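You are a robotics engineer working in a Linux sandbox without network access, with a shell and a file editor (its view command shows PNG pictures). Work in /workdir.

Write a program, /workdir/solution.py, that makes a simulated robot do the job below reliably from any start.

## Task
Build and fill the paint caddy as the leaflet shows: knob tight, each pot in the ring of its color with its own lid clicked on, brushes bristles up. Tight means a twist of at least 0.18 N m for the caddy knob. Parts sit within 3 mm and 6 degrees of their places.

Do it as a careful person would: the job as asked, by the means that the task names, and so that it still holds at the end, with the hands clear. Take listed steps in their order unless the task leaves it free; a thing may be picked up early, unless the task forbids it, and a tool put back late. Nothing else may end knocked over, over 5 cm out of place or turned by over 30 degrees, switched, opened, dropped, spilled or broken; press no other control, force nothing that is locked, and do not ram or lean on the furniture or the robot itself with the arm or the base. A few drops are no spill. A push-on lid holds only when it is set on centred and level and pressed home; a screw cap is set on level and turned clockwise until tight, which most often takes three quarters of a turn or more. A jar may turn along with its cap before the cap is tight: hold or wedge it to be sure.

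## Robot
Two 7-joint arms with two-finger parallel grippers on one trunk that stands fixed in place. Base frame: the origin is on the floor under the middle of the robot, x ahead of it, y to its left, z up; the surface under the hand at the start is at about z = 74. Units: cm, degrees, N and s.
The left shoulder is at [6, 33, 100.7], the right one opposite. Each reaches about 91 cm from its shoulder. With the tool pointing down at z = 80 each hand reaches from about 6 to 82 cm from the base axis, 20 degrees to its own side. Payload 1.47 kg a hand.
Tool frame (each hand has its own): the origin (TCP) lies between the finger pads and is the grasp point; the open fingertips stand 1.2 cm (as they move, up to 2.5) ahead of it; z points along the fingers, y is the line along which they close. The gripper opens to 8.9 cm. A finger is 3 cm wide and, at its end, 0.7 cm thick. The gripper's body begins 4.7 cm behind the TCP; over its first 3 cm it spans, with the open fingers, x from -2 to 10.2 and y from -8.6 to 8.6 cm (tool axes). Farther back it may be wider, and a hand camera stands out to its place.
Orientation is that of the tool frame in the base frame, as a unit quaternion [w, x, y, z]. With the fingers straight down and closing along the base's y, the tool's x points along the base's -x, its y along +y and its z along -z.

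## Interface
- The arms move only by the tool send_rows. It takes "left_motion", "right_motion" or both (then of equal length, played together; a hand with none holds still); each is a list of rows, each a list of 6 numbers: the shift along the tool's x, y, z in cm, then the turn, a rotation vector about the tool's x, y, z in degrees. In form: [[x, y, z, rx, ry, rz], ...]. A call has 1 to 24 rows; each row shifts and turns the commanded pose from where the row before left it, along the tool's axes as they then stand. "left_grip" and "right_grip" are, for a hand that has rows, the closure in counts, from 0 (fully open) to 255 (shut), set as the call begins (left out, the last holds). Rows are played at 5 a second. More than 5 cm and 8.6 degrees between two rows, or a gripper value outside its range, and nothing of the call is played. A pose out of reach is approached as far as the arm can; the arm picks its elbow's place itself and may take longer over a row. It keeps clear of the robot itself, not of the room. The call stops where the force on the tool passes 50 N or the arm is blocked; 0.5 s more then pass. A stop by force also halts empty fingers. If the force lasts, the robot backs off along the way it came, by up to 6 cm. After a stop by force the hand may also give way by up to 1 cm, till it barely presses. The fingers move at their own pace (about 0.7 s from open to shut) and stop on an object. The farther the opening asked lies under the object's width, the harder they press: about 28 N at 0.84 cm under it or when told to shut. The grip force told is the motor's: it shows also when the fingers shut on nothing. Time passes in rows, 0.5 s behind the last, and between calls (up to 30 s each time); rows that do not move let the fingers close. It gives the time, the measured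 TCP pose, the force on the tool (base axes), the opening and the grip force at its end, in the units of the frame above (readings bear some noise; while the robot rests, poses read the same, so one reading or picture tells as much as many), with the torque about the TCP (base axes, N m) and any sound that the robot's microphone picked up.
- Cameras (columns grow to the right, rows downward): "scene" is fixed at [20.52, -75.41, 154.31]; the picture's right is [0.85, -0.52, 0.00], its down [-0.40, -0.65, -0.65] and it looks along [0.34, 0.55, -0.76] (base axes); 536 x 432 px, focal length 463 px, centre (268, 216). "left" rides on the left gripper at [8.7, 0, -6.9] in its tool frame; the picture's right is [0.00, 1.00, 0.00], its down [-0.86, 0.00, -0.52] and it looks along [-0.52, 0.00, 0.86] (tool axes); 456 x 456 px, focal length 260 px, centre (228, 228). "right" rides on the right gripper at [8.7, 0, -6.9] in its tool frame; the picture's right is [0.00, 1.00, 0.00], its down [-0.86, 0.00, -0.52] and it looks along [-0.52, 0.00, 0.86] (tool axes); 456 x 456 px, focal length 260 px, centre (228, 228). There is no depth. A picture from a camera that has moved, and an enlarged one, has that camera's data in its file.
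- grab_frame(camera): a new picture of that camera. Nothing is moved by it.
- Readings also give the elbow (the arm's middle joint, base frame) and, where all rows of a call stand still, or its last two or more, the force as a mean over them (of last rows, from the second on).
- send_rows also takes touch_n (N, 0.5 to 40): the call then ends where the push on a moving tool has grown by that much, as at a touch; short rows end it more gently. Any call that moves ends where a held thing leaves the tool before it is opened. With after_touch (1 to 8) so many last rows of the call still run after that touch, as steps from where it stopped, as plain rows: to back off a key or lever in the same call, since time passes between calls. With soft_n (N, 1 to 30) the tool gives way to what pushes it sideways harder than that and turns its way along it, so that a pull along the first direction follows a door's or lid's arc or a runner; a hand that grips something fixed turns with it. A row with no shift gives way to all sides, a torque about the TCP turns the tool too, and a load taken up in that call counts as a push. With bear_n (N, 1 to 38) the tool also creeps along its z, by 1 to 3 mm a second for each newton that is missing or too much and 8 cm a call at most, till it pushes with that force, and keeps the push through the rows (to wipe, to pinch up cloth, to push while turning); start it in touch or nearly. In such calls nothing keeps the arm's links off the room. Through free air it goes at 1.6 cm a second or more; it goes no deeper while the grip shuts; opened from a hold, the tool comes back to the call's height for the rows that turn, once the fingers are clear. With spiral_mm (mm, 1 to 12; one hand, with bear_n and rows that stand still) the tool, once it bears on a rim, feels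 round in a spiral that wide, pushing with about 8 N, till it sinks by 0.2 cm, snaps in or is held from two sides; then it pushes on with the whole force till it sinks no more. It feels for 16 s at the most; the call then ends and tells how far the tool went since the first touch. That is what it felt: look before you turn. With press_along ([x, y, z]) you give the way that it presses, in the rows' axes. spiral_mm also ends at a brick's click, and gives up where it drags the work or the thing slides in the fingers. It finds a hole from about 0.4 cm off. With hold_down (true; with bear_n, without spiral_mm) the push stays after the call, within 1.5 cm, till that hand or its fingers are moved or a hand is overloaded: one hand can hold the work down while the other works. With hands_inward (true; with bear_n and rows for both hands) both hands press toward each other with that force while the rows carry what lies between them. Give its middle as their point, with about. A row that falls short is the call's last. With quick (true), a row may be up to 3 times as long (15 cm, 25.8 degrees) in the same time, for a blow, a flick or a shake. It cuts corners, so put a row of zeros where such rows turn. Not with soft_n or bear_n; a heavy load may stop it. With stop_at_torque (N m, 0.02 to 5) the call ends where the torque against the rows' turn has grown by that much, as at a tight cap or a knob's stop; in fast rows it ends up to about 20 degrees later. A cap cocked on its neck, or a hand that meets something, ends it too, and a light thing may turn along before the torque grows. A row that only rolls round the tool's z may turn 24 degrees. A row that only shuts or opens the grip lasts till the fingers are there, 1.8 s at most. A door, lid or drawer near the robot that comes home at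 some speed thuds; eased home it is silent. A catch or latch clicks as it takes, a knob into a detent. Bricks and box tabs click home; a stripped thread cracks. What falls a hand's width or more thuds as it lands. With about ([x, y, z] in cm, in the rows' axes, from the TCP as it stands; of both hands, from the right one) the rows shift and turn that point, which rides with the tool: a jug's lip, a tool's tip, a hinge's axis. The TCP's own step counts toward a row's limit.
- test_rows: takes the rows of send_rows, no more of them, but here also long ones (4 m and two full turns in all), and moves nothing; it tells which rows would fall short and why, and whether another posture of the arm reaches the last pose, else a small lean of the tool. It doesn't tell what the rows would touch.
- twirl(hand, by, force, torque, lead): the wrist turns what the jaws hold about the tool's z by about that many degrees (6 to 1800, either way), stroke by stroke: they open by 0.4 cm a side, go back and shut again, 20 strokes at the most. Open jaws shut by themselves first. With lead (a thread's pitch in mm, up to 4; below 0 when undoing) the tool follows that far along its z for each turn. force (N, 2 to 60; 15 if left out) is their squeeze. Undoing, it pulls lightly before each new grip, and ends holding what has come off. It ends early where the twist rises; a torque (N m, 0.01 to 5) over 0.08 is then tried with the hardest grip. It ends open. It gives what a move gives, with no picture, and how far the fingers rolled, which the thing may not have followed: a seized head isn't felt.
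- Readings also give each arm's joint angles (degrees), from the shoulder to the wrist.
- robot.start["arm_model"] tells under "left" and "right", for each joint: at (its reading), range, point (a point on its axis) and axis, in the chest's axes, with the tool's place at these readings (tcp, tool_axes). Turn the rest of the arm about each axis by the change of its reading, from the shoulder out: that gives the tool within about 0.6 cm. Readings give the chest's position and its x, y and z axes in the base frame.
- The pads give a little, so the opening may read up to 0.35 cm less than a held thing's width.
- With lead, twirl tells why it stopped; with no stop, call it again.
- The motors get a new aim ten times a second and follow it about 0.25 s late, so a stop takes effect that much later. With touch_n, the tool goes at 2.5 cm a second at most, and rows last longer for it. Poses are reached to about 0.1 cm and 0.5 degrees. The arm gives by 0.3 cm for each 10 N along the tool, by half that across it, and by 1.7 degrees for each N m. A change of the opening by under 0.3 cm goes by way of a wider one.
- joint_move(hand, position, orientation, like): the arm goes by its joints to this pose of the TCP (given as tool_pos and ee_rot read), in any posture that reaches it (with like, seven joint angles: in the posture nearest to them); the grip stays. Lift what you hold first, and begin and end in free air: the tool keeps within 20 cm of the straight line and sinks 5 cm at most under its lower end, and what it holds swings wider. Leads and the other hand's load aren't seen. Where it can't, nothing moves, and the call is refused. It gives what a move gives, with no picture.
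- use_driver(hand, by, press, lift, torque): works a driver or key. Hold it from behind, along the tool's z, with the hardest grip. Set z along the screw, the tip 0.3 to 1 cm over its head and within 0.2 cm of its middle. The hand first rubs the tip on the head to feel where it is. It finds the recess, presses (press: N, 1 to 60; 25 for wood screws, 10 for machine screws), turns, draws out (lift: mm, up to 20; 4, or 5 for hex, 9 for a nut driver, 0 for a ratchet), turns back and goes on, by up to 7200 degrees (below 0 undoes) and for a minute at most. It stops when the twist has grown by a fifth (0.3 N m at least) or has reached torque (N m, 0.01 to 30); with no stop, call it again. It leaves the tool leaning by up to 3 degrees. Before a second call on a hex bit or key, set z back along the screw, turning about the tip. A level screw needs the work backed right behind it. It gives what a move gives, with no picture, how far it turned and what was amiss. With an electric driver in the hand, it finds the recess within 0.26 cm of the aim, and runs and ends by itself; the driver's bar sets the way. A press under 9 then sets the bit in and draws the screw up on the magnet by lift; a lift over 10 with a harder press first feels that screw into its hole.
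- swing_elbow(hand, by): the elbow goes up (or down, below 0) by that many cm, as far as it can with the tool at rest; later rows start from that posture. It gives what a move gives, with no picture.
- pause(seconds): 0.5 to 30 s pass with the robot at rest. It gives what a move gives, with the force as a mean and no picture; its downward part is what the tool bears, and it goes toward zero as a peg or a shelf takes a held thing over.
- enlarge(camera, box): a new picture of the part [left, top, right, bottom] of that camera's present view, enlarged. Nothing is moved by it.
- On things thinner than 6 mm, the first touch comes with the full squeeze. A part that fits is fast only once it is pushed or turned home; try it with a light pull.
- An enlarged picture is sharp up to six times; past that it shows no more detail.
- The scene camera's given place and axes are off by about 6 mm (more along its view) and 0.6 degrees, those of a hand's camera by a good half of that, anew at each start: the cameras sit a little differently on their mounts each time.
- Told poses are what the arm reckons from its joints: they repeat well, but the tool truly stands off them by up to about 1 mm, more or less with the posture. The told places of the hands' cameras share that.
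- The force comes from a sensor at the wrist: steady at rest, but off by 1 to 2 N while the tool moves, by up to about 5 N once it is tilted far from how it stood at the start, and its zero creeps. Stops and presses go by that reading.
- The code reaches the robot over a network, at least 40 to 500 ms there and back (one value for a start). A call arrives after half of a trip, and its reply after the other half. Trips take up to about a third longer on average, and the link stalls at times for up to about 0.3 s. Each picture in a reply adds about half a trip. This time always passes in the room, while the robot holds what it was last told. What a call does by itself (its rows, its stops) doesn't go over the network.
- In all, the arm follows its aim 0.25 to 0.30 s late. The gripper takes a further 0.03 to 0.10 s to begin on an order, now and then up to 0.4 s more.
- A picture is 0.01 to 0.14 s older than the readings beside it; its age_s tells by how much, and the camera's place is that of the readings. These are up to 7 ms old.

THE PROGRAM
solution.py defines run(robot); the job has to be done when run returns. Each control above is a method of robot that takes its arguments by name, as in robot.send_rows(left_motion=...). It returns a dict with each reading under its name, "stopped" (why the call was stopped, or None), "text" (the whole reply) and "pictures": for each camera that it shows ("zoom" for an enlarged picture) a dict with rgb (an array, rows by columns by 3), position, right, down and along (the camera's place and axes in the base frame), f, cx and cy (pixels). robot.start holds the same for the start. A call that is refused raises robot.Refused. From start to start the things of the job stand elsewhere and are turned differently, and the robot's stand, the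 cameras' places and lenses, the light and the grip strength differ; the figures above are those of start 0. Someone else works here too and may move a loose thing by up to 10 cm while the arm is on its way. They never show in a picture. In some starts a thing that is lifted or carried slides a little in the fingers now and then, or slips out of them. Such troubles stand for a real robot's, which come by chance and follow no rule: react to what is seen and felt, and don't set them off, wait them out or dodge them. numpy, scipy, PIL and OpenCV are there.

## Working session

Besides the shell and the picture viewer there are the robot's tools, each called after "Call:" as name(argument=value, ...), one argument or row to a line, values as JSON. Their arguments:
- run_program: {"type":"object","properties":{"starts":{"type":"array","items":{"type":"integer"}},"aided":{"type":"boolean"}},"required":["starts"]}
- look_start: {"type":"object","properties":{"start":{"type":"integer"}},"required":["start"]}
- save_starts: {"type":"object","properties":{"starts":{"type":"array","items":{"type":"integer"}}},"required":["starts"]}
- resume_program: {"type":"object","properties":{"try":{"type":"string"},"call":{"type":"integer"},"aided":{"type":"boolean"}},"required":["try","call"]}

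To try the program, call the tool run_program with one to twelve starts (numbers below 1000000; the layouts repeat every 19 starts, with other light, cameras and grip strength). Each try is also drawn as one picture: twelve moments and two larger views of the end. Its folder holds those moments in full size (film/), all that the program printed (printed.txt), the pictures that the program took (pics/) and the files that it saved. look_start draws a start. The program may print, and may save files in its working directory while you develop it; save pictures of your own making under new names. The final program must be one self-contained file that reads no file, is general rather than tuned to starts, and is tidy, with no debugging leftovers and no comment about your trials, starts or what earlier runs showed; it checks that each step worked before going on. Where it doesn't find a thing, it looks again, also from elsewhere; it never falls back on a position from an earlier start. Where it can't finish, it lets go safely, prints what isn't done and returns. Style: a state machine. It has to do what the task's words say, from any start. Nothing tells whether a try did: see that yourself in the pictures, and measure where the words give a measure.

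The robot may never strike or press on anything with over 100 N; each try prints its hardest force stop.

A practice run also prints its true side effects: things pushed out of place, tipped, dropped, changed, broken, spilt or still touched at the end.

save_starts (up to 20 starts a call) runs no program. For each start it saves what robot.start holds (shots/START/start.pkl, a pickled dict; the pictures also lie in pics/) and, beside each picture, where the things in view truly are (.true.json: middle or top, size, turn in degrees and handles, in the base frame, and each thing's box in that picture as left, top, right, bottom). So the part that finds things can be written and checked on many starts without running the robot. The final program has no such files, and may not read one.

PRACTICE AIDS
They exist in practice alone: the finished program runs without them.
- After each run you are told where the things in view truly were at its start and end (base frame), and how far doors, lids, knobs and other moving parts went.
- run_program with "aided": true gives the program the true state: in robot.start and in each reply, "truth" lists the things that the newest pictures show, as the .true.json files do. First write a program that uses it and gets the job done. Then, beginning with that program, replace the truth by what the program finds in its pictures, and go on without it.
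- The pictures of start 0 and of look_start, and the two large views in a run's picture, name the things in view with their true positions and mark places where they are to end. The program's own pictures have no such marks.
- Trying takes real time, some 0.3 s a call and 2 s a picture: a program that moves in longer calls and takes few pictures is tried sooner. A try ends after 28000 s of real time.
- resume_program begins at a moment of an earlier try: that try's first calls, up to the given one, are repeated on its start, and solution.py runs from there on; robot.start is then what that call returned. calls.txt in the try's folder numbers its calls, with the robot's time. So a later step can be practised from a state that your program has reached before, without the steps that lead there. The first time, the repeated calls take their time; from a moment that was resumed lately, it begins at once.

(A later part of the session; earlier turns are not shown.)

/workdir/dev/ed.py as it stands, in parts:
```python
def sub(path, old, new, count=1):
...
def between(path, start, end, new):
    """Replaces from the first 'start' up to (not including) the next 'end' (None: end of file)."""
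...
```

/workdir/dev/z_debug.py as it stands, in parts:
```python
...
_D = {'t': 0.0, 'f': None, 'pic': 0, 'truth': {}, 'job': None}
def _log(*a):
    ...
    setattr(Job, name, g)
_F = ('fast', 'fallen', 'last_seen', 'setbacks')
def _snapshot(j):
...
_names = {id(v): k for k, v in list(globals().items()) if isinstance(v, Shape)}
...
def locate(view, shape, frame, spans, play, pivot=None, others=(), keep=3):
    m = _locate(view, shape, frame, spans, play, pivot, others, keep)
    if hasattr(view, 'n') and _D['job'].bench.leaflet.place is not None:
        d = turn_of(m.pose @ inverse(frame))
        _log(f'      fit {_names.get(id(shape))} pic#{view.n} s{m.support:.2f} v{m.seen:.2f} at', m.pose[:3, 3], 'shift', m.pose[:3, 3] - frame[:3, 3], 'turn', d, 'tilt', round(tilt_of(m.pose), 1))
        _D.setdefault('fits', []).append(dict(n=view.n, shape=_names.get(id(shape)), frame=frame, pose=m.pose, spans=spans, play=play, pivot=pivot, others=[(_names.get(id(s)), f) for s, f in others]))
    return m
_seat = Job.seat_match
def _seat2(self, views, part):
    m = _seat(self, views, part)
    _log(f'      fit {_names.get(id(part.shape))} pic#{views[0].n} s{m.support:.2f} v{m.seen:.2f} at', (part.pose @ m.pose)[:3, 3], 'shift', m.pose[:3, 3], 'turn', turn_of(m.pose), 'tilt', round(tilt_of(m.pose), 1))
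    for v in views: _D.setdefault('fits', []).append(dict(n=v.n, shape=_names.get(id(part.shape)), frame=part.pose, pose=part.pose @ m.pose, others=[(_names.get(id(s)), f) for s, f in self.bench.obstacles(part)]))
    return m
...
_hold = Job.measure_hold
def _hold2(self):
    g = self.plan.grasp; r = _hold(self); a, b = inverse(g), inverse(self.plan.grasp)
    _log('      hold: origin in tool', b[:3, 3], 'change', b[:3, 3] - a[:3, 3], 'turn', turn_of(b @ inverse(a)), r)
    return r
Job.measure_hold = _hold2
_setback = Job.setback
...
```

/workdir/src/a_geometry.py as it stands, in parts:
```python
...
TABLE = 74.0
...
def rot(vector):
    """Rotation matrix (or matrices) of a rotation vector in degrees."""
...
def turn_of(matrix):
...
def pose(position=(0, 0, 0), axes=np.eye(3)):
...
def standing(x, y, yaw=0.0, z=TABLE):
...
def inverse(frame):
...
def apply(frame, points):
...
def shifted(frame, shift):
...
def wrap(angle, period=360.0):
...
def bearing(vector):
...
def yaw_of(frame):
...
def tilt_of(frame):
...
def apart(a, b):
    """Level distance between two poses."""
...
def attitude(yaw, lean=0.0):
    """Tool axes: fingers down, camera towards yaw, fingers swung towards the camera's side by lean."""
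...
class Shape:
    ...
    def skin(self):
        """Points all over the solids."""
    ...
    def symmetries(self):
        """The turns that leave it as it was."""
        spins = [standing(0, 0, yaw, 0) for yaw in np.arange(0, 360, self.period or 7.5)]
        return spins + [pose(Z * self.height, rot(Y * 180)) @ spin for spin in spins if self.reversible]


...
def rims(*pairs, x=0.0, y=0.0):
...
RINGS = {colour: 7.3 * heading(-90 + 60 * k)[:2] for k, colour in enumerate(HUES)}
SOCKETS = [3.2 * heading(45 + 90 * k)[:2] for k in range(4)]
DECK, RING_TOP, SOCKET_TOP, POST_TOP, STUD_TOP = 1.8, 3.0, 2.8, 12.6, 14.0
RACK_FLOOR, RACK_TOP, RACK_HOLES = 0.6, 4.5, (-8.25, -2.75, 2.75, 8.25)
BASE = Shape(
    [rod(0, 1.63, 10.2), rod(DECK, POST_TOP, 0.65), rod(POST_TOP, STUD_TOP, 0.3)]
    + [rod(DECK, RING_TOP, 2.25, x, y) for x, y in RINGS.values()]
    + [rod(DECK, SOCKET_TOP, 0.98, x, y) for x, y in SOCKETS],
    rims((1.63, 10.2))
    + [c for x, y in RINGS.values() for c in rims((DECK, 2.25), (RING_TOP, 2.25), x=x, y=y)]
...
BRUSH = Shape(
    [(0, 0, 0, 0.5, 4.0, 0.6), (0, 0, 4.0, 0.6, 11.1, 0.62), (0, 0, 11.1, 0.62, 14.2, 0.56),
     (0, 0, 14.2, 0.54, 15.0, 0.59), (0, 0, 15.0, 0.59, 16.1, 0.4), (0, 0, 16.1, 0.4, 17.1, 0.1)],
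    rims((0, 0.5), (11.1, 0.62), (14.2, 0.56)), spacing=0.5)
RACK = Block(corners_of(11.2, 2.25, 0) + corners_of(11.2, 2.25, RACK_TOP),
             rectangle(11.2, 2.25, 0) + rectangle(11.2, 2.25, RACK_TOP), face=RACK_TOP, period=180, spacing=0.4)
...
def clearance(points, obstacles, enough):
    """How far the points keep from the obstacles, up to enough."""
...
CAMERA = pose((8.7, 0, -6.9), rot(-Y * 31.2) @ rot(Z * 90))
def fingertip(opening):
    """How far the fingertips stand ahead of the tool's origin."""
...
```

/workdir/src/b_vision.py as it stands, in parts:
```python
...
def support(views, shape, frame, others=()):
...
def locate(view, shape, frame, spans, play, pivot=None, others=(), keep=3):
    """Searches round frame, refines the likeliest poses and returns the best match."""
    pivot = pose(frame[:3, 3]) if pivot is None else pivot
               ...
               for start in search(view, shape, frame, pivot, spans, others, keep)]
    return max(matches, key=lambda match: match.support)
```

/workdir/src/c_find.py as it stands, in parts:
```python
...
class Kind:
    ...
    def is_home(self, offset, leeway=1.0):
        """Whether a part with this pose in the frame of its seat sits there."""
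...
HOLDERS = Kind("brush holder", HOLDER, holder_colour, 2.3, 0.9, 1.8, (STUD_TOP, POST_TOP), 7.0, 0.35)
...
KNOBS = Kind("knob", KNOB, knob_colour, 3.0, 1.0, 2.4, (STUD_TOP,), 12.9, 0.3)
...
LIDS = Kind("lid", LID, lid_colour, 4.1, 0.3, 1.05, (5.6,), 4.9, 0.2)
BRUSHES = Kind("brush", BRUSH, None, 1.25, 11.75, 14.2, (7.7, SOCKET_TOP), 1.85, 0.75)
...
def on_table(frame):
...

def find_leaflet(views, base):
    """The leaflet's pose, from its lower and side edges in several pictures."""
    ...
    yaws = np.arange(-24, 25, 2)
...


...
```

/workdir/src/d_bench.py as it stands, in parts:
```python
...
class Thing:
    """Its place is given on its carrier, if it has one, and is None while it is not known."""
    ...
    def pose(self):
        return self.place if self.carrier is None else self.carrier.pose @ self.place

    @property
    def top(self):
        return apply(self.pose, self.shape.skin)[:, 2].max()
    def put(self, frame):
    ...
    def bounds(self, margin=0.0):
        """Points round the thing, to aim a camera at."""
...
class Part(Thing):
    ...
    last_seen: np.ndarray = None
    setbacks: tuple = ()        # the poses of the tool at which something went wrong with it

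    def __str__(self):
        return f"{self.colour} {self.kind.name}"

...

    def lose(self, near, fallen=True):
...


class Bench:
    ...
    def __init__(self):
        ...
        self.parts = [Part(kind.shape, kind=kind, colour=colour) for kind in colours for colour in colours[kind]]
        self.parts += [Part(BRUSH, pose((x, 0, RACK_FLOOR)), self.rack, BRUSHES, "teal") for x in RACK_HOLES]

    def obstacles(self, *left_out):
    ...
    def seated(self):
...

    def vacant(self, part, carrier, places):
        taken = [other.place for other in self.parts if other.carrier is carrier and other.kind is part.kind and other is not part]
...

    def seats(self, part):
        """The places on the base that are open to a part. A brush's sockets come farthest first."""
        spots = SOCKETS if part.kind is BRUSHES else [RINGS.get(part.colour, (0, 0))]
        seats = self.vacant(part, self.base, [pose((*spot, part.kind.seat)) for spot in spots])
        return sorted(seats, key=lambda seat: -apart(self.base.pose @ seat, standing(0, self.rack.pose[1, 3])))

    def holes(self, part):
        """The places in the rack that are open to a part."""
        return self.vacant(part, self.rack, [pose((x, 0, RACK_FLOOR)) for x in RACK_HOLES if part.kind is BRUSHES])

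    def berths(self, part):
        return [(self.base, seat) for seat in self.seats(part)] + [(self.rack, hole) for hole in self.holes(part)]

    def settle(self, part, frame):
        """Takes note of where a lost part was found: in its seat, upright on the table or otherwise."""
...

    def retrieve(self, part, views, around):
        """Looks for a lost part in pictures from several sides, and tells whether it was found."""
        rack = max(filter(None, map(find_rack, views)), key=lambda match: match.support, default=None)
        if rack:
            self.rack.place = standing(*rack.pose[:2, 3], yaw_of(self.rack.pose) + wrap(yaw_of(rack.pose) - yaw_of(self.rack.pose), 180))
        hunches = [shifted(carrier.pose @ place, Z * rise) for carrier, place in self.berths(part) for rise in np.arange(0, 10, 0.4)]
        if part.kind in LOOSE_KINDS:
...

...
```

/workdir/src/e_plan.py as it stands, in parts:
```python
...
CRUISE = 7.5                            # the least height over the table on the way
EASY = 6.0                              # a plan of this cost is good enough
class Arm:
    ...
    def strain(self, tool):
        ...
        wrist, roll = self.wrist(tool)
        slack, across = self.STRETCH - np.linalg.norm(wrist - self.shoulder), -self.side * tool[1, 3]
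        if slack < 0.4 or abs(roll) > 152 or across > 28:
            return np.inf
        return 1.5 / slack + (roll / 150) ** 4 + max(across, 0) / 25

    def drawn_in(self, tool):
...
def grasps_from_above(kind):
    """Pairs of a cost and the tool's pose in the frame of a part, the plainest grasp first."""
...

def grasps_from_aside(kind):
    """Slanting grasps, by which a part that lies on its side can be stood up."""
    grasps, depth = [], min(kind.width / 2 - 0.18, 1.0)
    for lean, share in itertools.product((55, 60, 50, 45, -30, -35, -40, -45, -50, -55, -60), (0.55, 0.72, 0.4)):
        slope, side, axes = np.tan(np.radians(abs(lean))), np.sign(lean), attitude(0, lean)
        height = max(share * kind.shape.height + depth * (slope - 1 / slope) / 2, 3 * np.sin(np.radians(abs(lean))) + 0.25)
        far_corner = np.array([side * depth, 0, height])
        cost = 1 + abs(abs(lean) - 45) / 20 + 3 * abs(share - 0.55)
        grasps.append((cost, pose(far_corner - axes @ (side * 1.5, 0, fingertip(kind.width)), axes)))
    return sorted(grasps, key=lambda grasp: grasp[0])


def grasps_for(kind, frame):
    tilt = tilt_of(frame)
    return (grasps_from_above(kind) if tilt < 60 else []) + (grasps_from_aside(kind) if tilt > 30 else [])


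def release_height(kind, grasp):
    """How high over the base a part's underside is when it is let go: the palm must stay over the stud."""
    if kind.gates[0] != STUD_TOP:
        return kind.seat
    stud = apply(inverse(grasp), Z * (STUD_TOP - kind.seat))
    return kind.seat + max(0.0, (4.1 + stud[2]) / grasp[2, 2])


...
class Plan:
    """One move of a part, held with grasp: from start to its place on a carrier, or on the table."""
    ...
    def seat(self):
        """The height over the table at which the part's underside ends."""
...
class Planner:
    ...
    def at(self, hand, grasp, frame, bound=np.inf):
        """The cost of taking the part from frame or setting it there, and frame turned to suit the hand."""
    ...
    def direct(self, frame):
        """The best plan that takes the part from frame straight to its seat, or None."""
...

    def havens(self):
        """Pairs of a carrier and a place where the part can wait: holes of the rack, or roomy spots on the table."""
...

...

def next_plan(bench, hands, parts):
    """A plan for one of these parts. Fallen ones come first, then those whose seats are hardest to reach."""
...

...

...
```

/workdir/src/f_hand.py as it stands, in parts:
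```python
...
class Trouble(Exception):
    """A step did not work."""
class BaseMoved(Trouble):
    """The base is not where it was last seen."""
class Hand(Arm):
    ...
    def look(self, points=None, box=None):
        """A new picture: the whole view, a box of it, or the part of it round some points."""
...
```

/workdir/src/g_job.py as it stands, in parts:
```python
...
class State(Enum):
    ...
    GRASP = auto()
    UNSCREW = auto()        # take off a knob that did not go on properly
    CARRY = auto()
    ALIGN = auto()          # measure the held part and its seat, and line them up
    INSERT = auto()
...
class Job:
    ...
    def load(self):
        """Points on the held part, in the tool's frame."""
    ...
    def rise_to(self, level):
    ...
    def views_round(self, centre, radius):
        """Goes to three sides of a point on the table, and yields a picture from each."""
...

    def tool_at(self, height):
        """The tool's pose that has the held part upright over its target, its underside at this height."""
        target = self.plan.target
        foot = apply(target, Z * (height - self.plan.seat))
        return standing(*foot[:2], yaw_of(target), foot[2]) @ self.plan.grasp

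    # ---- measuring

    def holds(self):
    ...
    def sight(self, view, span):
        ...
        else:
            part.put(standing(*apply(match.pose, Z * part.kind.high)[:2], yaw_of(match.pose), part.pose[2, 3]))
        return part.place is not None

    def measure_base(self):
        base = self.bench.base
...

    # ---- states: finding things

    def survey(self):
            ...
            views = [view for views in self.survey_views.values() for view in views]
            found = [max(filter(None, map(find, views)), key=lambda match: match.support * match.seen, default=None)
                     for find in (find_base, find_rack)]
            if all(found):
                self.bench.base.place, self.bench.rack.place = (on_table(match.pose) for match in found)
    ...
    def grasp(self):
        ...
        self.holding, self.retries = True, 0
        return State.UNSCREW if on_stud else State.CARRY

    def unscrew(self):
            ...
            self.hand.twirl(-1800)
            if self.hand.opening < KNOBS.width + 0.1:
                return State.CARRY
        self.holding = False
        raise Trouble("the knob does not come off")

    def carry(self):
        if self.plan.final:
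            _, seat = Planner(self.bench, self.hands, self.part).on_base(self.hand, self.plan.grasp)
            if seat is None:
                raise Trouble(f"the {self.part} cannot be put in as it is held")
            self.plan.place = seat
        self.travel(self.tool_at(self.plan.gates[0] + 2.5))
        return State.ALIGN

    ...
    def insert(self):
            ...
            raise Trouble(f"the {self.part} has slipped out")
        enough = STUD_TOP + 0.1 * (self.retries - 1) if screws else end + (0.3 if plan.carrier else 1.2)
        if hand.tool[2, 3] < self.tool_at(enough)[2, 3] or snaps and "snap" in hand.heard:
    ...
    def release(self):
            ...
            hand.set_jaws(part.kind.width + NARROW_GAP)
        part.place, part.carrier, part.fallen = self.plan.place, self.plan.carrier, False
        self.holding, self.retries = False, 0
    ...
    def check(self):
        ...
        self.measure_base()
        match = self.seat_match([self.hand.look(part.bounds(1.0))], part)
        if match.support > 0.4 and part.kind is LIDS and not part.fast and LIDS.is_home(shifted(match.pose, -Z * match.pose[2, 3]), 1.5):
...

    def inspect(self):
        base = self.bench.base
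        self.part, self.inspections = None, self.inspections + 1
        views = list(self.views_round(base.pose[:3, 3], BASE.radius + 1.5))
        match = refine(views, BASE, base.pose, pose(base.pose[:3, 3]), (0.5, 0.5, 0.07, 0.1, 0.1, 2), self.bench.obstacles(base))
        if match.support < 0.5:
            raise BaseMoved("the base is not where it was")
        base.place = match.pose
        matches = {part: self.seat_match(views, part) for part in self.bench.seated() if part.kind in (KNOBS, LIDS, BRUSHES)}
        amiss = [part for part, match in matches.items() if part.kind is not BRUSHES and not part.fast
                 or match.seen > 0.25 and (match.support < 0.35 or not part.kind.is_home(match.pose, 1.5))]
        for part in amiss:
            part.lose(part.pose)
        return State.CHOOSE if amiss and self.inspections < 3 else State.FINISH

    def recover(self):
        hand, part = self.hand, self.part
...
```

```bash
cd /workdir && python3 - <<'EOF'
exec(open('/workdir/dev/ed.py').read())
# ---- geometry
sub('src/a_geometry.py','''    [(0, 0, 0, 0.5, 4.0, 0.6), (0, 0, 4.0, 0.6, 11.1, 0.62), (0, 0, 11.1, 0.62, 14.2, 0.56),
     (0, 0, 14.2, 0.54, 15.0, 0.59), (0, 0, 15.0, 0.59, 16.1, 0.4), (0, 0, 16.1, 0.4, 17.1, 0.1)],
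    rims((0, 0.5), (11.1, 0.62), (14.2, 0.56)), spacing=0.5)''','''    [(0, 0, 0, 0.54, 4.0, 0.645), (0, 0, 4.0, 0.645, 11.1, 0.62), (0, 0, 11.1, 0.63, 14.2, 0.56),
     (0, 0, 14.2, 0.55, 15.0, 0.62), (0, 0, 15.0, 0.62, 16.1, 0.46), (0, 0, 16.1, 0.46, 17.1, 0.13)],
    rims((0, 0.54), (11.1, 0.63), (14.2, 0.56), (17.1, 0.13)), spacing=0.5)''')
sub('src/a_geometry.py','''        return spins + [pose(Z * self.height, rot(Y * 180)) @ spin for spin in spins if self.reversible]
''','''        return spins + [self.flip @ spin for spin in spins if self.reversible]

    @property
    def flip(self):
        """The turn that stands it on its head."""
        return pose(Z * self.height, rot(Y * 180))
''')
# ---- bench
sub('src/d_bench.py','''    setbacks: tuple = ()        # the poses of the tool at which something went wrong with it
''','''    setbacks: tuple = ()        # the poses of the tool at which something went wrong with it
    hole: np.ndarray = None     # a brush's own place in the rack
''')
sub('src/d_bench.py','''        self.parts += [Part(BRUSH, pose((x, 0, RACK_FLOOR)), self.rack, BRUSHES, "teal") for x in RACK_HOLES]
''','''        holes = [pose((x, 0, RACK_FLOOR)) for x in RACK_HOLES]
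        self.parts += [Part(BRUSH, hole, self.rack, BRUSHES, "teal", hole=hole) for hole in holes]
''')
between('src/d_bench.py','    def vacant(self','    def settle(self','''    def seats(self, part):
        """The places on the base that are open to a part. A brush's sockets come farthest first."""
        spots = SOCKETS if part.kind is BRUSHES else [RINGS.get(part.colour, (0, 0))]
        taken = [other.place for other in self.seated() if other.kind is part.kind and other is not part]
        seats = [seat for seat in (pose((*spot, part.kind.seat)) for spot in spots) if all(apart(seat, t) > 1 for t in taken)]
        return sorted(seats, key=lambda seat: -apart(self.base.pose @ seat, standing(0, self.rack.pose[1, 3])))

    def berths(self, part):
        """Pairs of a carrier and a place on it that is made for the part."""
        return [(self.base, seat) for seat in self.seats(part)] + [(self.rack, part.hole)] * (part.kind is BRUSHES)

''')
sub('src/d_bench.py','''        rack = max(filter(None, map(find_rack, views)), key=lambda match: match.support, default=None)
        if rack:
            self.rack.place = standing(*rack.pose[:2, 3], yaw_of(self.rack.pose) + wrap(yaw_of(rack.pose) - yaw_of(self.rack.pose), 180))
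''','''        rack = part.kind is BRUSHES and best_of(find_rack, views)
        if rack and apart(rack.pose, self.rack.pose) > 1.5:
            before = yaw_of(self.rack.pose)
            self.rack.place = standing(*rack.pose[:2, 3], before + wrap(yaw_of(rack.pose) - before, 180))
''')
sub('src/c_find.py','''def find_leaflet(''','''def best_of(find, views):
    return max(filter(None, map(find, views)), key=lambda match: match.support * match.seen, default=None)


def find_leaflet(''')
# ---- plan
sub('src/e_plan.py','''        slack, across = self.STRETCH - np.linalg.norm(wrist - self.shoulder), -self.side * tool[1, 3]
        if slack < 0.4 or abs(roll) > 152 or across > 28:
            return np.inf
        return 1.5 / slack + (roll / 150) ** 4 + max(across, 0) / 25
''','''        span, across = np.linalg.norm(wrist - self.shoulder), -self.side * tool[1, 3]
        if not 24 < span < self.STRETCH - 0.4 or abs(roll) > 152 or across > 28:
            return np.inf
        return 1.5 / (self.STRETCH - span) + max(35 - span, 0) / 4 + (roll / 150) ** 4 + max(across, 0) / 25
''')
between('src/e_plan.py','def grasps_from_aside(kind):','def release_height(','''def grasps_from_aside(kind):
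    """Grasps for a part that lies on its side. By the slanting ones it can be stood up."""
    grasps, length = [], kind.shape.height
    depth = min(kind.width / 2 - 0.18, max(1.0, 4 - length))
    for lean, share in itertools.product((55, 60, 50, 45, -35, -40, -45, -50, -55, 75, -75, 89, -89), (0.55, 0.72, 0.4)):
        side, sine, slope = np.sign(lean), np.sin(np.radians(abs(lean))), np.tan(np.radians(abs(lean)))
        covered = min(depth * slope, 3 / sine - depth / slope) - depth / slope
        far_corner, axes = np.array([side * depth, 0, max(share * length + covered / 2, 3 * sine + 0.25)]), attitude(0, lean)
        cost = 1 + abs(abs(lean) - 50) / 30 + 3 * abs(share - 0.55)
        grasps.append((cost, pose(far_corner - axes @ (side * 1.5, 0, fingertip(kind.width)), axes)))
    return grasps


def grasps_for(kind, frame):
    """The grasps that may suit a part as it stands or lies, the plainest first."""
    tilt = tilt_of(frame)
    grasps = grasps_from_above(kind) if tilt < 60 or tilt > 120 or kind is HOLDERS else []
    if tilt > 30 and kind is not HOLDERS:
        grasps += grasps_from_aside(kind)
    return sorted(((cost, kind.shape.flip @ grasp if tilt > 120 else grasp) for cost, grasp in grasps), key=lambda g: g[0])


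''')
sub('src/e_plan.py','''        return self.place if self.carrier is None else self.carrier.pose @ self.place

    @property
    def final''','''        return Thing(None, self.place, self.carrier).pose

    @property
    def final''')
between('src/e_plan.py','    def havens(self):','def next_plan(','''    def havens(self, lying):
        """Pairs of a carrier and a place where the part can wait: its hole in the rack, or roomy spots on the table."""
        shape = self.part.shape
        if self.kind is BRUSHES and not lying:
            return [(self.bench.rack, self.part.hole)]
        spots = [standing(x, y) for x in np.arange(34, 56, 3.0) for y in np.arange(-45, 46, 3.0)]
        spots.sort(key=lambda spot: 0.07 * apart(spot, standing(44, 0)) - clearance(spot[None, :3, 3], self.obstacles, 9 + 4 * lying))
        places = []
        for spot in spots:
            if len(places) < 4 and all(apart(spot, other) > 8 for other in places):
                places.append(spot)
        if lying:
            on_side = pose((-shape.height / 2, 0, shape.skin[:, 0].max()), rot(Y * 90))
            places = [spot @ standing(0, 0, yaw, 0) @ on_side for spot in places for yaw in (45, 135, 225, 315)]
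        return [(None, place) for place in places if clearance(apply(place, shape.skin), self.obstacles, 2) > 1]

    def to_haven(self, hand, grasp, haven, bound=np.inf):
        carrier, place = haven
        frame = Thing(None, place, carrier).pose
        cost, turned = self.at(hand, grasp, frame, bound)
        return None if turned is None else Plan(cost, self.part, hand, grasp, None, place @ inverse(frame) @ turned, carrier)

    def relay(self, frame, lying=False):
        """The best plan that sets the part down where another hand or grasp can take it on, or None."""
        best, bound = None, np.inf
        picks = [(cost, hand, grasp) for (cost, grasp), hand in itertools.product(grasps_for(self.kind, frame), self.hands)]
        for carrier, place in self.havens(lying):
            if best and apart(best.place, place) > 8 + self.part.shape.height * lying:
                break
            there = Thing(None, place, carrier).pose
            onward = self.direct(there) or lying and self.relay(there)
            for cost, hand, grasp in picks if onward else ():
                cost += onward.cost + 2
                pick_cost, start = self.at(hand, grasp, frame, bound - cost)
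                plan = start is not None and self.to_haven(hand, grasp, (carrier, place), bound - cost - pick_cost)
                if plan:
                    bound = cost + pick_cost + plan.cost
                    best = replace(plan, cost=bound, start=start)
        return best

    def set_aside(self, hand, grasp):
        """A plan that frees the hand of the part that it holds with grasp, or None."""
        havens = (haven for lying in (False, True) for haven in self.havens(lying))
        return next(filter(None, (self.to_haven(hand, grasp, haven) for haven in havens)), None)

    def best(self):
        """The best plan for the part. One that is on its head or hemmed in is laid on its side first."""
        frame = self.part.pose
        plans = [self.direct(frame)]
        if plans[0] is None or plans[0].cost > EASY and (self.kind is not BRUSHES or self.part.fallen):
            plans.append(self.relay(frame))
        return min(filter(None, plans), key=lambda plan: plan.cost, default=None) or self.part.fallen and self.relay(frame, True)


''')
# ---- job
between('src/g_job.py','    def tool_at(self, height):','    # ---- measuring','''    def tool_at(self, height):
        """The tool's pose that has the held part over its target, its underside at this height."""
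        target = self.plan.target
        return shifted(target, (target[:3, 2] if self.plan.carrier else Z) * (height - self.plan.seat)) @ self.plan.grasp

''')
sub('src/g_job.py','''            part.put(standing(*apply(match.pose, Z * part.kind.high)[:2], yaw_of(match.pose), part.pose[2, 3]))
''','''            part.put(standing(*apply(match.pose, Z * part.kind.high)[:2], yaw_of(match.pose), part.pose[2, 3]))
        if part.carrier is self.bench.rack:
            part.hole = part.place
''')
between('src/g_job.py','    def measure_base(self):','    # ---- states: finding things','''    def measure_base(self, view=None):
        base = self.bench.base
        view, others = view or self.hand.look(base.bounds()), self.bench.obstacles(base)
        if self.holding:
            others.append((self.part.shape, view.tool @ inverse(self.plan.grasp)))
        match = locate(view, BASE, on_table(base.pose), (0.8, 0.8, 0, 0, 0, 3), (0.5, 0.5, 0.07, 0.1, 0.1, 2), others=others)
        if match.support < 0.5:
            raise BaseMoved("the base is not where it was")
        base.place = match.pose

    def measure_hold(self, first=False):
        """Measures how the held part lies between the fingers, and tells whether it was seen.

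        One picture tells little about depth, so a slide or a swing is believed only if it fits clearly better.
        """
        shape, kind, others = self.part.shape, self.part.kind, self.bench.obstacles()
        view = self.hand.look(Thing(shape, self.hand.tool @ inverse(self.plan.grasp)).bounds(0.7))
        frame = view.tool @ inverse(self.plan.grasp)
        pivot = pose(apply(view.tool, Z * (fingertip(kind.width) - 0.7)), attitude(bearing(view.tool[:3, 1]) + 90))
        slender = kind is BRUSHES
        aside, sway = (0.1, 1.0 * first) if slender else (0.3, 0.0)
        options = [(0.0, locate(view, shape, frame, (0, 0, 0.4, 0, 0, 0), (aside, 0.1, 0.3, 0.3, sway, 0), pivot, others))]
        if not first:
            options.append((-0.03, support([view], shape, frame, others)))
        for doubt, shift, swing in ((0.05, 1.6, 0), (0.07, 0.6, 9), (0.1, 1.6, 40)):
            if max(match.support for _, match in options) < 0.85:
                spans, play = (shift, 0, shift, 0, swing, 0), (0.3, 0.1, 0.3, 0.3, 3 * bool(swing), 0)
                options.append((doubt + 0.03 * slender, locate(view, shape, frame, spans, play, pivot, others)))
        match = likeliest(options)
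        if match.support > 0.45:
            self.plan.grasp = inverse(match.pose) @ view.tool
        return match.support > 0.45

    def seat_match(self, view, part):
        """A part on the base laid over a picture, with its pose given in the frame of its seat."""
        pivot, others = part.pose @ pose(Z * part.shape.height / 2), self.bench.obstacles(part)
        turn = 2 * bool(part.shape.period)
        match = likeliest([(0.0, locate(view, part.shape, part.pose, (0.2, 0.2, 0, 0, 0, 0), (0.1, 0.1, 0.05, 0.5, 0.5, turn), pivot, others)),
                           (0.05, locate(view, part.shape, part.pose, (0.2, 0.2, 0.9, 0, 0, 0), (0.05, 0.05, 0.5, 2, 2, turn), pivot, others))])
        return replace(match, pose=inverse(part.pose) @ match.pose)

''')
sub('src/b_vision.py','''    return max(matches, key=lambda match: match.support)''','''    return max(matches, key=lambda match: match.support)


def likeliest(options):
    """The best match from pairs of a doubt and a match."""
    return max(options, key=lambda option: option[1].support - option[0])[1]''')
sub('src/g_job.py','''            found = [max(filter(None, map(find, views)), key=lambda match: match.support * match.seen, default=None)
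                     for find in (find_base, find_rack)]
''','''            found = best_of(find_base, views), best_of(find_rack, views)
''')
sub('src/g_job.py','''    UNSCREW = auto()        # take off a knob that did not go on properly
''','''    UNSCREW = auto()        # take off a knob that did not go on properly
    LIFT = auto()           # raise the part and see how it is held
''')
sub('src/g_job.py','State.UNSCREW if on_stud else State.CARRY','State.UNSCREW if on_stud else State.LIFT')
sub('src/g_job.py','''            if self.hand.opening < KNOBS.width + 0.1:
                return State.CARRY
        self.holding = False
        raise Trouble("the knob does not come off")
''','''            if self.hand.opening < KNOBS.width + 0.1:
                return State.LIFT
        self.holding = False
        raise Trouble("the knob does not come off")

    def lift(self):
        lowest = apply(self.hand.tool, self.load())[:, 2].min()
        self.rise_to(max(lowest + 2.5, TABLE + (CRUISE if self.part.kind is BRUSHES else 0)))
        if not self.holds():
            raise Trouble(f"the {self.part} has slipped out")
        self.measure_hold(first=True)
        return State.CARRY
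''')
sub('src/g_job.py','''        enough = STUD_TOP + 0.1 * (self.retries - 1) if screws else end + (0.3 if plan.carrier else 1.2)''',
'''        enough = STUD_TOP + 0.1 * (self.retries - 1) if screws else end + (0.3 if snaps else 0.55 if plan.carrier else 1.2)''')
sub('src/g_job.py','''        part.place, part.carrier, part.fallen = self.plan.place, self.plan.carrier, False''','''        part.place, part.carrier, part.fallen = self.plan.place, self.plan.carrier, tilt_of(self.plan.target) > 45''')
sub('src/g_job.py','self.seat_match([self.hand.look(part.bounds(1.0))], part)','self.seat_match(self.hand.look(part.bounds(1.0)), part)')
between('src/g_job.py','    def inspect(self):','    def recover(self):','''    def inspect(self):
        self.part, self.inspections = None, self.inspections + 1
        verdicts = {part: [] for part in self.bench.seated() if part.kind in (KNOBS, LIDS, BRUSHES)}
        for view in self.views_round(self.bench.base.pose[:3, 3], BASE.radius + 1.5):
            self.measure_base(view)
            for part, verdict in verdicts.items():
                match = self.seat_match(view, part)
                if match.seen > 0.25:
                    verdict.append(match.support > 0.45 and part.kind.is_home(match.pose, 1.5))
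        amiss = [part for part, verdict in verdicts.items() if verdict and not any(verdict) or not (part.fast or part.kind is BRUSHES)]
        for part in amiss:
            part.lose(part.pose)
        return State.CHOOSE if amiss and self.inspections < 3 else State.FINISH

''')
# ---- debug tail
sub('dev/z_debug.py','''def _seat2(self, views, part):
    m = _seat(self, views, part)''','''def _seat2(self, view, part):
    _D['quiet'] = True; m = _seat(self, view, part); _D['quiet'] = False; views = [view]''')
sub('dev/z_debug.py',"if hasattr(view, 'n') and _D['job']","if hasattr(view, 'n') and not _D.get('quiet') and shape is not RACK and _D['job']")
between('dev/z_debug.py','def _hold2(self):','Job.measure_hold = _hold2','''def _hold2(self, first=False):
    g = self.plan.grasp; _D['quiet'] = True; r = _hold(self, first); _D['quiet'] = False; a, b = inverse(g), inverse(self.plan.grasp)
    _log(f'      hold: pic#{_D["pic"]}', _D['opts'], 'origin in tool', b[:3, 3], 'change', b[:3, 3] - a[:3, 3], 'turn', turn_of(b @ inverse(a)), r)
    tool = _D['views'][_D['pic']]['told'] @ inverse(CAMERA)
    _D.setdefault('fits', []).append(dict(n=_D['pic'], shape=_names[id(self.part.shape)], frame=tool @ a, pose=tool @ b, hold=first, others=[(_names.get(id(s)), f) for s, f in self.bench.obstacles()]))
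    return r
_likeliest = likeliest
def likeliest(options):
    _D['opts'] = 's ' + '/'.join(f'{m.support:.2f}' for _, m in options); return _likeliest(options)
''')
sub('dev/z_debug.py',"_F = ('fast', 'fallen', 'last_seen', 'setbacks')","_F = ('fast', 'fallen', 'last_seen', 'setbacks', 'hole')")
EOF
grep -n "holes\|vacant" src/*.py; cat dev/ed.py
```

```text
src/d_bench.py:61:        holes = [pose((x, 0, RACK_FLOOR)) for x in RACK_HOLES]
src/d_bench.py:62:        self.parts += [Part(BRUSH, hole, self.rack, BRUSHES, "teal", hole=hole) for hole in holes]
def sub(path, old, new, count=1):
    path = '/workdir/' + path
    s = open(path).read()
    assert s.count(old) >= 1, (path, old)
    open(path, 'w').write(s.replace(old, new, count))
def between(path, start, end, new):
    """Replaces from the first 'start' up to (not including) the next 'end' (None: end of file)."""
    path = '/workdir/' + path
    s = open(path).read()
    a = s.index(start); b = len(s) if end is None else s.index(end, a + len(start))
    open(path, 'w').write(s[:a] + new + s[b:])
```

```bash
cd /workdir && wc -l src/*.py dev/*.py && cat dev/build.sh && cat src/a_geometry.py
```

```text
   326 src/a_geometry.py
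   225 src/b_vision.py
   310 src/c_find.py
   139 src/d_bench.py
   300 src/e_plan.py
   127 src/f_hand.py
   472 src/g_job.py
    29 dev/b2.py
    62 dev/base.py
    28 dev/e1.py
    44 dev/e2.py
    45 dev/e3.py
    33 dev/e4.py
    15 dev/e5.py
    11 dev/ed.py
    29 dev/h1.py
     8 dev/k1.py
    51 dev/lib.py
    28 dev/m1.py
    50 dev/m2.py
    37 dev/m3.py
    81 dev/meas.py
    14 dev/mont.py
    31 dev/p0.py
    49 dev/p1.py
    14 dev/s1.py
    29 dev/stat.py
    13 dev/t4.py
    22 dev/t7.py
     3 dev/v.py
   124 dev/z_debug.py
  2749 total
#!/bin/sh
cd /workdir && cat src/[a-y]_*.py "$@" > solution.py && python3 -c "import ast;ast.parse(open('solution.py').read())" && wc -l solution.py
"""Builds and fills the paint caddy with two arms, guided by the hand cameras.

Lengths are in cm and angles in degrees. A pose is a 4 x 4 matrix in the robot's base frame; the
origin of a part is the middle of its underside and its z is its axis.
"""
import colorsys
import itertools
from dataclasses import dataclass, replace
from enum import Enum, auto
from functools import cached_property, lru_cache, partial

import cv2
import numpy as np
from scipy.ndimage import maximum_filter
from scipy.optimize import least_squares
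from scipy.spatial import ConvexHull
from scipy.spatial.transform import Rotation

TABLE = 74.0
X, Y, Z = np.eye(3)


# --------------------------------------------------------------------------------------- poses

def rot(vector):
    """Rotation matrix (or matrices) of a rotation vector in degrees."""
    return Rotation.from_rotvec(np.asarray(vector, float), degrees=True).as_matrix()


def turn_of(matrix):
    return Rotation.from_matrix(matrix[:3, :3]).as_rotvec(degrees=True)


def pose(position=(0, 0, 0), axes=np.eye(3)):
    result = np.eye(4)
    result[:3, :3], result[:3, 3] = axes, position
    return result


def standing(x, y, yaw=0.0, z=TABLE):
    return pose((x, y, z), rot(Z * yaw))


def inverse(frame):
    return pose(-frame[:3, 3] @ frame[:3, :3], frame[:3, :3].T)


def apply(frame, points):
    return np.asarray(points, float) @ frame[:3, :3].T + frame[:3, 3]


def shifted(frame, shift):
    return pose(frame[:3, 3] + shift, frame[:3, :3])


def wrap(angle, period=360.0):
    return (angle + period / 2) % period - period / 2


def bearing(vector):
    return float(np.degrees(np.arctan2(vector[1], vector[0])))


def heading(angle):
    return np.array([np.cos(np.radians(angle)), np.sin(np.radians(angle)), 0.0])


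def yaw_of(frame):
    return bearing(frame[:3, 0])


def tilt_of(frame):
    return float(np.degrees(np.arccos(np.clip(frame[2, 2], -1, 1))))


def apart(a, b):
    """Level distance between two poses."""
    return float(np.linalg.norm(a[:2, 3] - b[:2, 3]))


def angle_between(a, b):
    return float(np.linalg.norm(turn_of(inverse(a) @ b)))


def attitude(yaw, lean=0.0):
    """Tool axes: fingers down, camera towards yaw, fingers swung towards the camera's side by lean."""
    return rot(Z * yaw) @ rot(-Y * lean) @ np.diag([1.0, -1.0, -1.0])


def spread(low, high, step):
    """Evenly spaced values that cover low to high, at most step apart."""
    return np.linspace(low, high, int(np.ceil((high - low) / step - 1e-9)) + 1)


# -------------------------------------------------------------------------------------- shapes

class Shape:
    """What a thing fills and which edges it shows, in its own frame.

    solids: upright cones (x, y, foot z, foot radius, top z, top radius).
    circles: level edges (x, y, z, radius). lines: straight edges (start, end).
    face: height of the circles by which the thing is spotted from above.
    period: the least turn about its axis that leaves it as it was, 0 for a round thing.
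    reversible: whether it is the same upside down. sides: the solids whose flanks show, if not all.
    """

    def __init__(self, solids=(), circles=(), lines=(), face=None, period=0, reversible=False, spacing=0.3, sides=None):
        self.solids = np.array(solids, float).reshape(-1, 6)
        self.sides = self.solids if sides is None else np.array(sides, float).reshape(-1, 6)
        self.face, self.period, self.reversible, self.spacing = face, period, reversible, spacing
        points, tangents = [np.zeros((0, 3))], [np.zeros((0, 3))]
        for x, y, z, radius in circles:
            count = int(np.clip(2 * np.pi * radius / spacing, 20, 120))
            out = np.array([heading(a) for a in np.arange(count) * 360 / count])
            points.append((x, y, z) + radius * out)
            tangents.append(np.cross(Z, out))
        for start, end in np.array(lines, float).reshape(-1, 2, 3):
            points.append(self.along(start, end))
            tangents.append(np.tile((end - start) / np.linalg.norm(end - start), (len(points[-1]), 1)))
        self.points, self.tangents = np.vstack(points), np.vstack(tangents)
        self.height = max(self.solids[:, 4].max(initial=0), face or 0)
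        self.radius = (np.hypot(*self.solids[:, :2].T) + self.solids[:, [3, 5]].max(1)).max(initial=0)

    def along(self, start, end):
        count = max(2, int(np.linalg.norm(end - start) / self.spacing))
        return start + np.outer((np.arange(count) + 0.5) / count, end - start)

    def outline(self, eye):
        """Points and tangents of the edges and flanks that show from eye."""
        points, tangents = [self.points], [self.tangents]
        for x, y, z0, r0, z1, r1 in self.sides:
            towards = eye[:2] - (x, y)
            distance = np.linalg.norm(towards)
            if distance > 1.5 * max(r0, r1):
                swing = np.degrees(np.arccos(max(r0, r1) / distance))
                for side in (heading(bearing(towards) + swing), heading(bearing(towards) - swing)):
                    start, end = (x, y, z0) + r0 * side, (x, y, z1) + r1 * side
                    points.append(self.along(start, end))
                    tangents.append(np.tile((end - start) / np.linalg.norm(end - start), (len(points[-1]), 1)))
        points, tangents = np.vstack(points), np.vstack(tangents)
        shown = ~self.hides(points, eye, -0.04)
        return points[shown], tangents[shown]

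    def hides(self, points, eye, grown):
        """Which points lie behind the solids, grown by so much, as seen from eye."""
        x, y, z0, r0, z1, r1 = self.solids.T
        ray = eye - points
        rise = np.where(abs(ray[:, 2:]) < 1e-6, 1e-6, ray[:, 2:])
        ends = (z0 - grown - points[:, 2:]) / rise, (z1 + grown - points[:, 2:]) / rise
        first, last = np.maximum(np.minimum(*ends), 0), np.minimum(np.maximum(*ends), 1)
        dx, dy = points[:, :1] - x, points[:, 1:2] - y
        nearest = -(dx * ray[:, :1] + dy * ray[:, 1:2]) / (ray[:, :1] ** 2 + ray[:, 1:2] ** 2 + 1e-9)
        t = np.clip(nearest, first, last)
        gap = np.hypot(dx + t * ray[:, :1], dy + t * ray[:, 1:2])
        return ((first < last) & (gap < np.minimum(r0, r1) + grown)).any(1)

    def distance(self, points):
        """How far each point keeps from the solids, which are taken down to the table."""
        x, y, _, r0, top, r1 = self.solids.T
        aside = np.hypot(points[:, :1] - x, points[:, 1:2] - y) - np.maximum(r0, r1)
        above = points[:, 2:] - top
        return np.where((aside > 0) & (above > 0), np.hypot(aside, above), np.maximum(aside, above)).min(1)

    @cached_property
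    def skin(self):
        """Points all over the solids."""
        rings = [(x, y, z, max(r0, r1)) for x, y, z0, r0, z1, r1 in self.solids for z in spread(z0, z1, 1.0)]
        rings += [(x, y, z, r0 / 2) for x, y, z0, r0, z1, _ in self.solids if r0 > 1.2 for z in (z0, z1)]
        return np.array([(x, y, z) + radius * heading(a) for x, y, z, radius in rings for a in range(0, 360, 30)])

    @cached_property
    def symmetries(self):
        """The turns that leave it as it was."""
        spins = [standing(0, 0, yaw, 0) for yaw in np.arange(0, 360, self.period or 7.5)]
        return spins + [self.flip @ spin for spin in spins if self.reversible]

    @property
    def flip(self):
        """The turn that stands it on its head."""
        return pose(Z * self.height, rot(Y * 180))


class Block(Shape):
    """A convex thing that stands on the table, given by its corners and the edges that it shows."""

    def __init__(self, corners, lines, **traits):
        super().__init__(lines=lines, **traits)
        corners = np.array(corners, float)
        planes = np.unique(ConvexHull(corners).equations.round(6), axis=0)
        self.planes = planes[planes[:, 2] > -0.99]
        self.height, self.radius = corners[:, 2].max(), np.hypot(*corners[:, :2].T).max()

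    def gaps(self, points):
        return points @ self.planes[:, :3].T + self.planes[:, 3]

    def distance(self, points):
        return self.gaps(points).max(1)

    def hides(self, points, eye, grown):
        rates = (eye - points) @ self.planes[:, :3].T + 1e-9
        crossings = (grown - self.gaps(points)) / rates
        return np.where(rates < 0, crossings, 0).max(1).clip(0) < np.where(rates > 0, crossings, 1).min(1).clip(max=1)


def rod(z0, z1, radius, x=0.0, y=0.0):
    return x, y, z0, radius, z1, radius


def rims(*pairs, x=0.0, y=0.0):
    return [(x, y, z, radius) for z, radius in pairs]


def corners_of(half_x, half_y, z):
    return [(x * half_x, y * half_y, z) for x, y in ((1, 1), (-1, 1), (-1, -1), (1, -1))]


def rectangle(half_x, half_y, z):
    corners = corners_of(half_x, half_y, z)
    return list(zip(corners, corners[1:] + corners[:1]))


def tube(radius, height):
    edges = rims(*[pair for z, inward in ((0, 0.08), (height, -0.08)) for pair in ((z, radius), (z, 0.84), (z + inward, 0.755))])
    return Shape([rod(0.06, height - 0.06, radius)], edges, face=height, reversible=True)


HUES = {"red": 355, "orange": 24, "yellow": 51, "green": 130, "blue": 221, "purple": 273}
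RINGS = {colour: 7.3 * heading(-90 + 60 * k)[:2] for k, colour in enumerate(HUES)}
SOCKETS = [3.2 * heading(45 + 90 * k)[:2] for k in range(4)]
DECK, RING_TOP, SOCKET_TOP, POST_TOP, STUD_TOP = 1.8, 3.0, 2.8, 12.6, 14.0
RACK_FLOOR, RACK_TOP, RACK_HOLES = 0.6, 4.5, (-8.25, -2.75, 2.75, 8.25)

BASE = Shape(
    [rod(0, 1.63, 10.2), rod(DECK, POST_TOP, 0.65), rod(POST_TOP, STUD_TOP, 0.3)]
    + [rod(DECK, RING_TOP, 2.25, x, y) for x, y in RINGS.values()]
    + [rod(DECK, SOCKET_TOP, 0.98, x, y) for x, y in SOCKETS],
    rims((1.63, 10.2))
    + [c for x, y in RINGS.values() for c in rims((DECK, 2.25), (RING_TOP, 2.25), x=x, y=y)]
    + [c for x, y in SOCKETS for c in rims((DECK, 0.98), (SOCKET_TOP, 0.98), x=x, y=y)],
    face=1.63, period=360, spacing=0.4, sides=())
HOLDER = Shape(
    [rod(0, 1.8, 1.3)] + [rod(0, 0.6, 1.12, x, y) for x, y in SOCKETS],
    [c for x, y in SOCKETS for c in rims((0, 1.12), (0.7, 1.12), (0.58, 0.72), x=x, y=y)],
    rectangle(1.15, 1.15, 1.8) + rectangle(0.6, 0.6, 1.8), face=0.7, period=90, sides=())
SPACER = tube(1.16, 5.2)
GRIP = tube(1.36, 4.0)
KNOB = Shape([rod(0, 1.4, 1.2), rod(1.4, 2.4, 1.5)], rims((0, 1.2), (1.4, 1.5), (2.4, 1.5)), face=2.4, spacing=0.2)
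POT = Shape([rod(0, 3.0, 1.8), rod(3.0, 3.8, 1.72)], rims((0.13, 1.8), (3.03, 1.72), (3.8, 1.72), (3.8, 1.47)), face=3.8)
LID = Shape([rod(0, 1.05, 2.05)], rims((0, 2.05), (0, 1.76), (1.05, 2.05)), face=1.05, spacing=0.25)
BRUSH = Shape(
    [(0, 0, 0, 0.54, 4.0, 0.645), (0, 0, 4.0, 0.645, 11.1, 0.62), (0, 0, 11.1, 0.63, 14.2, 0.56),
     (0, 0, 14.2, 0.55, 15.0, 0.62), (0, 0, 15.0, 0.62, 16.1, 0.46), (0, 0, 16.1, 0.46, 17.1, 0.13)],
    rims((0, 0.54), (11.1, 0.63), (14.2, 0.56), (17.1, 0.13)), spacing=0.5)
RACK = Block(corners_of(11.2, 2.25, 0) + corners_of(11.2, 2.25, RACK_TOP),
             rectangle(11.2, 2.25, 0) + rectangle(11.2, 2.25, RACK_TOP), face=RACK_TOP, period=180, spacing=0.4)
LEAFLET = Block([(x, y, z) for x, z in ((0, 0), (15.5, 27), (20.5, 27), (20.5, 0)) for y in (-21, 21)],
                [((0, -21, 0), (0, 21, 0))] + [((0, y, 0), (10.9, y, 19)) for y in (-21, 21)], spacing=1.5)


def gaps_to(points, shape, frame):
    """How far each point keeps from a thing and from the room under it."""
    if frame[2, 2] > 0.99:
        return shape.distance(apply(inverse(frame), points))
    return Shape([rod(0, z, 0.15, x, y) for x, y, z in apply(frame, shape.skin)]).distance(points)


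def clearance(points, obstacles, enough):
    """How far the points keep from the obstacles, up to enough."""
    least = enough
    for shape, frame in obstacles:
        sine, cosine = np.hypot(*frame[:2, 2]), max(frame[2, 2], 0)
        near = points[points[:, 2] < frame[2, 3] + cosine * shape.height + sine * shape.radius + least]
        near = near[np.hypot(*(near[:, :2] - frame[:2, 3]).T) < shape.radius + sine * shape.height + least]
        if len(near):
            least = min(least, gaps_to(near, shape, frame).min())
    return least


# ------------------------------------------------------------------------------------- gripper

FULL_OPENING = 8.89
PALM = 10                       # the blocks before this one are the fingers
CAMERA = pose((8.7, 0, -6.9), rot(-Y * 31.2) @ rot(Z * 90))


def fingertip(opening):
    """How far the fingertips stand ahead of the tool's origin."""
    return np.sqrt(5.5 ** 2 - (opening / 2 - 0.9) ** 2) - 3.0


def gripper_blocks(opening):
    """The hand as convex blocks, each given by the corners of its two end faces (tool axes)."""
    half, tip = opening / 2, fingertip(opening)

    def level(x0, x1, y0, y1, z):
        return [(x0, y0, z), (x1, y0, z), (x1, y1, z), (x0, y1, z)]

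    def span(x, y0, y1, z):
        return level(-x, x, half + y0, half + y1, tip + z)

    finger = np.array([(span(1.5, 0, 0.7, 0), span(1.5, 0, 0.7, -0.8)),
                       (span(1.5, 0, 1.3, -0.8), span(1.5, 0, 1.3, -3.9)),
                       (span(1.4, 0.3, 1.7, -3.9), span(1.4, 0.3, 3.5, -5.5)),
                       (span(1.4, 0.3, 3.5, -5.5), span(0.9, 0.3, 5.05, -6.7)),
                       (span(0.7, 2.0, 5.05, -6.7), span(0.7, 2.0, 4.6, -9.0))])
    body = np.array([(level(-2.4, 2.4, -5, 5, -4.7), level(-3.7, 3.7, -5, 5, -15.5)),
                     (level(-4.2, 4.2, -5.2, 5.2, -15.5), level(-4.8, 4.8, -5.2, 5.2, -24.7)),
                     (level(-5.5, -3, -1.7, 1.7, -8.1), level(-5.5, -3, -1.7, 1.7, -12)),
                     (level(3.2, 4.2, -0.6, 0.6, -11.4), level(8, 9, -0.6, 0.6, -8.4)),
                     (level(7.5, 11.3, -1.4, 1.4, -6.5), level(7.5, 11.3, -1.4, 1.4, -10.2))])
    return np.concatenate([finger, finger * (1, -1, 1), body])


@lru_cache(maxsize=None)
def gripper_skin(opening):
    """Points all over the hand, closer together near the fingertips."""
    points = []
    for front, back in gripper_blocks(opening):
        step = 0.7 if front[0, 2] > -4.5 else 1.2 if front[0, 2] > -15 else 2.5
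        for t in spread(0, 1, step / np.linalg.norm(front - back, axis=1).max()):
            a, b, _, d = front + t * (back - front)
            for u, v in itertools.product(spread(0, 1, step / np.linalg.norm(b - a)),
                                          spread(0, 1, step / np.linalg.norm(d - a))):
                if t == 0 or u in (0, 1) or v in (0, 1):
                    points.append(a + u * (b - a) + v * (d - a))
    return np.array(points)
```

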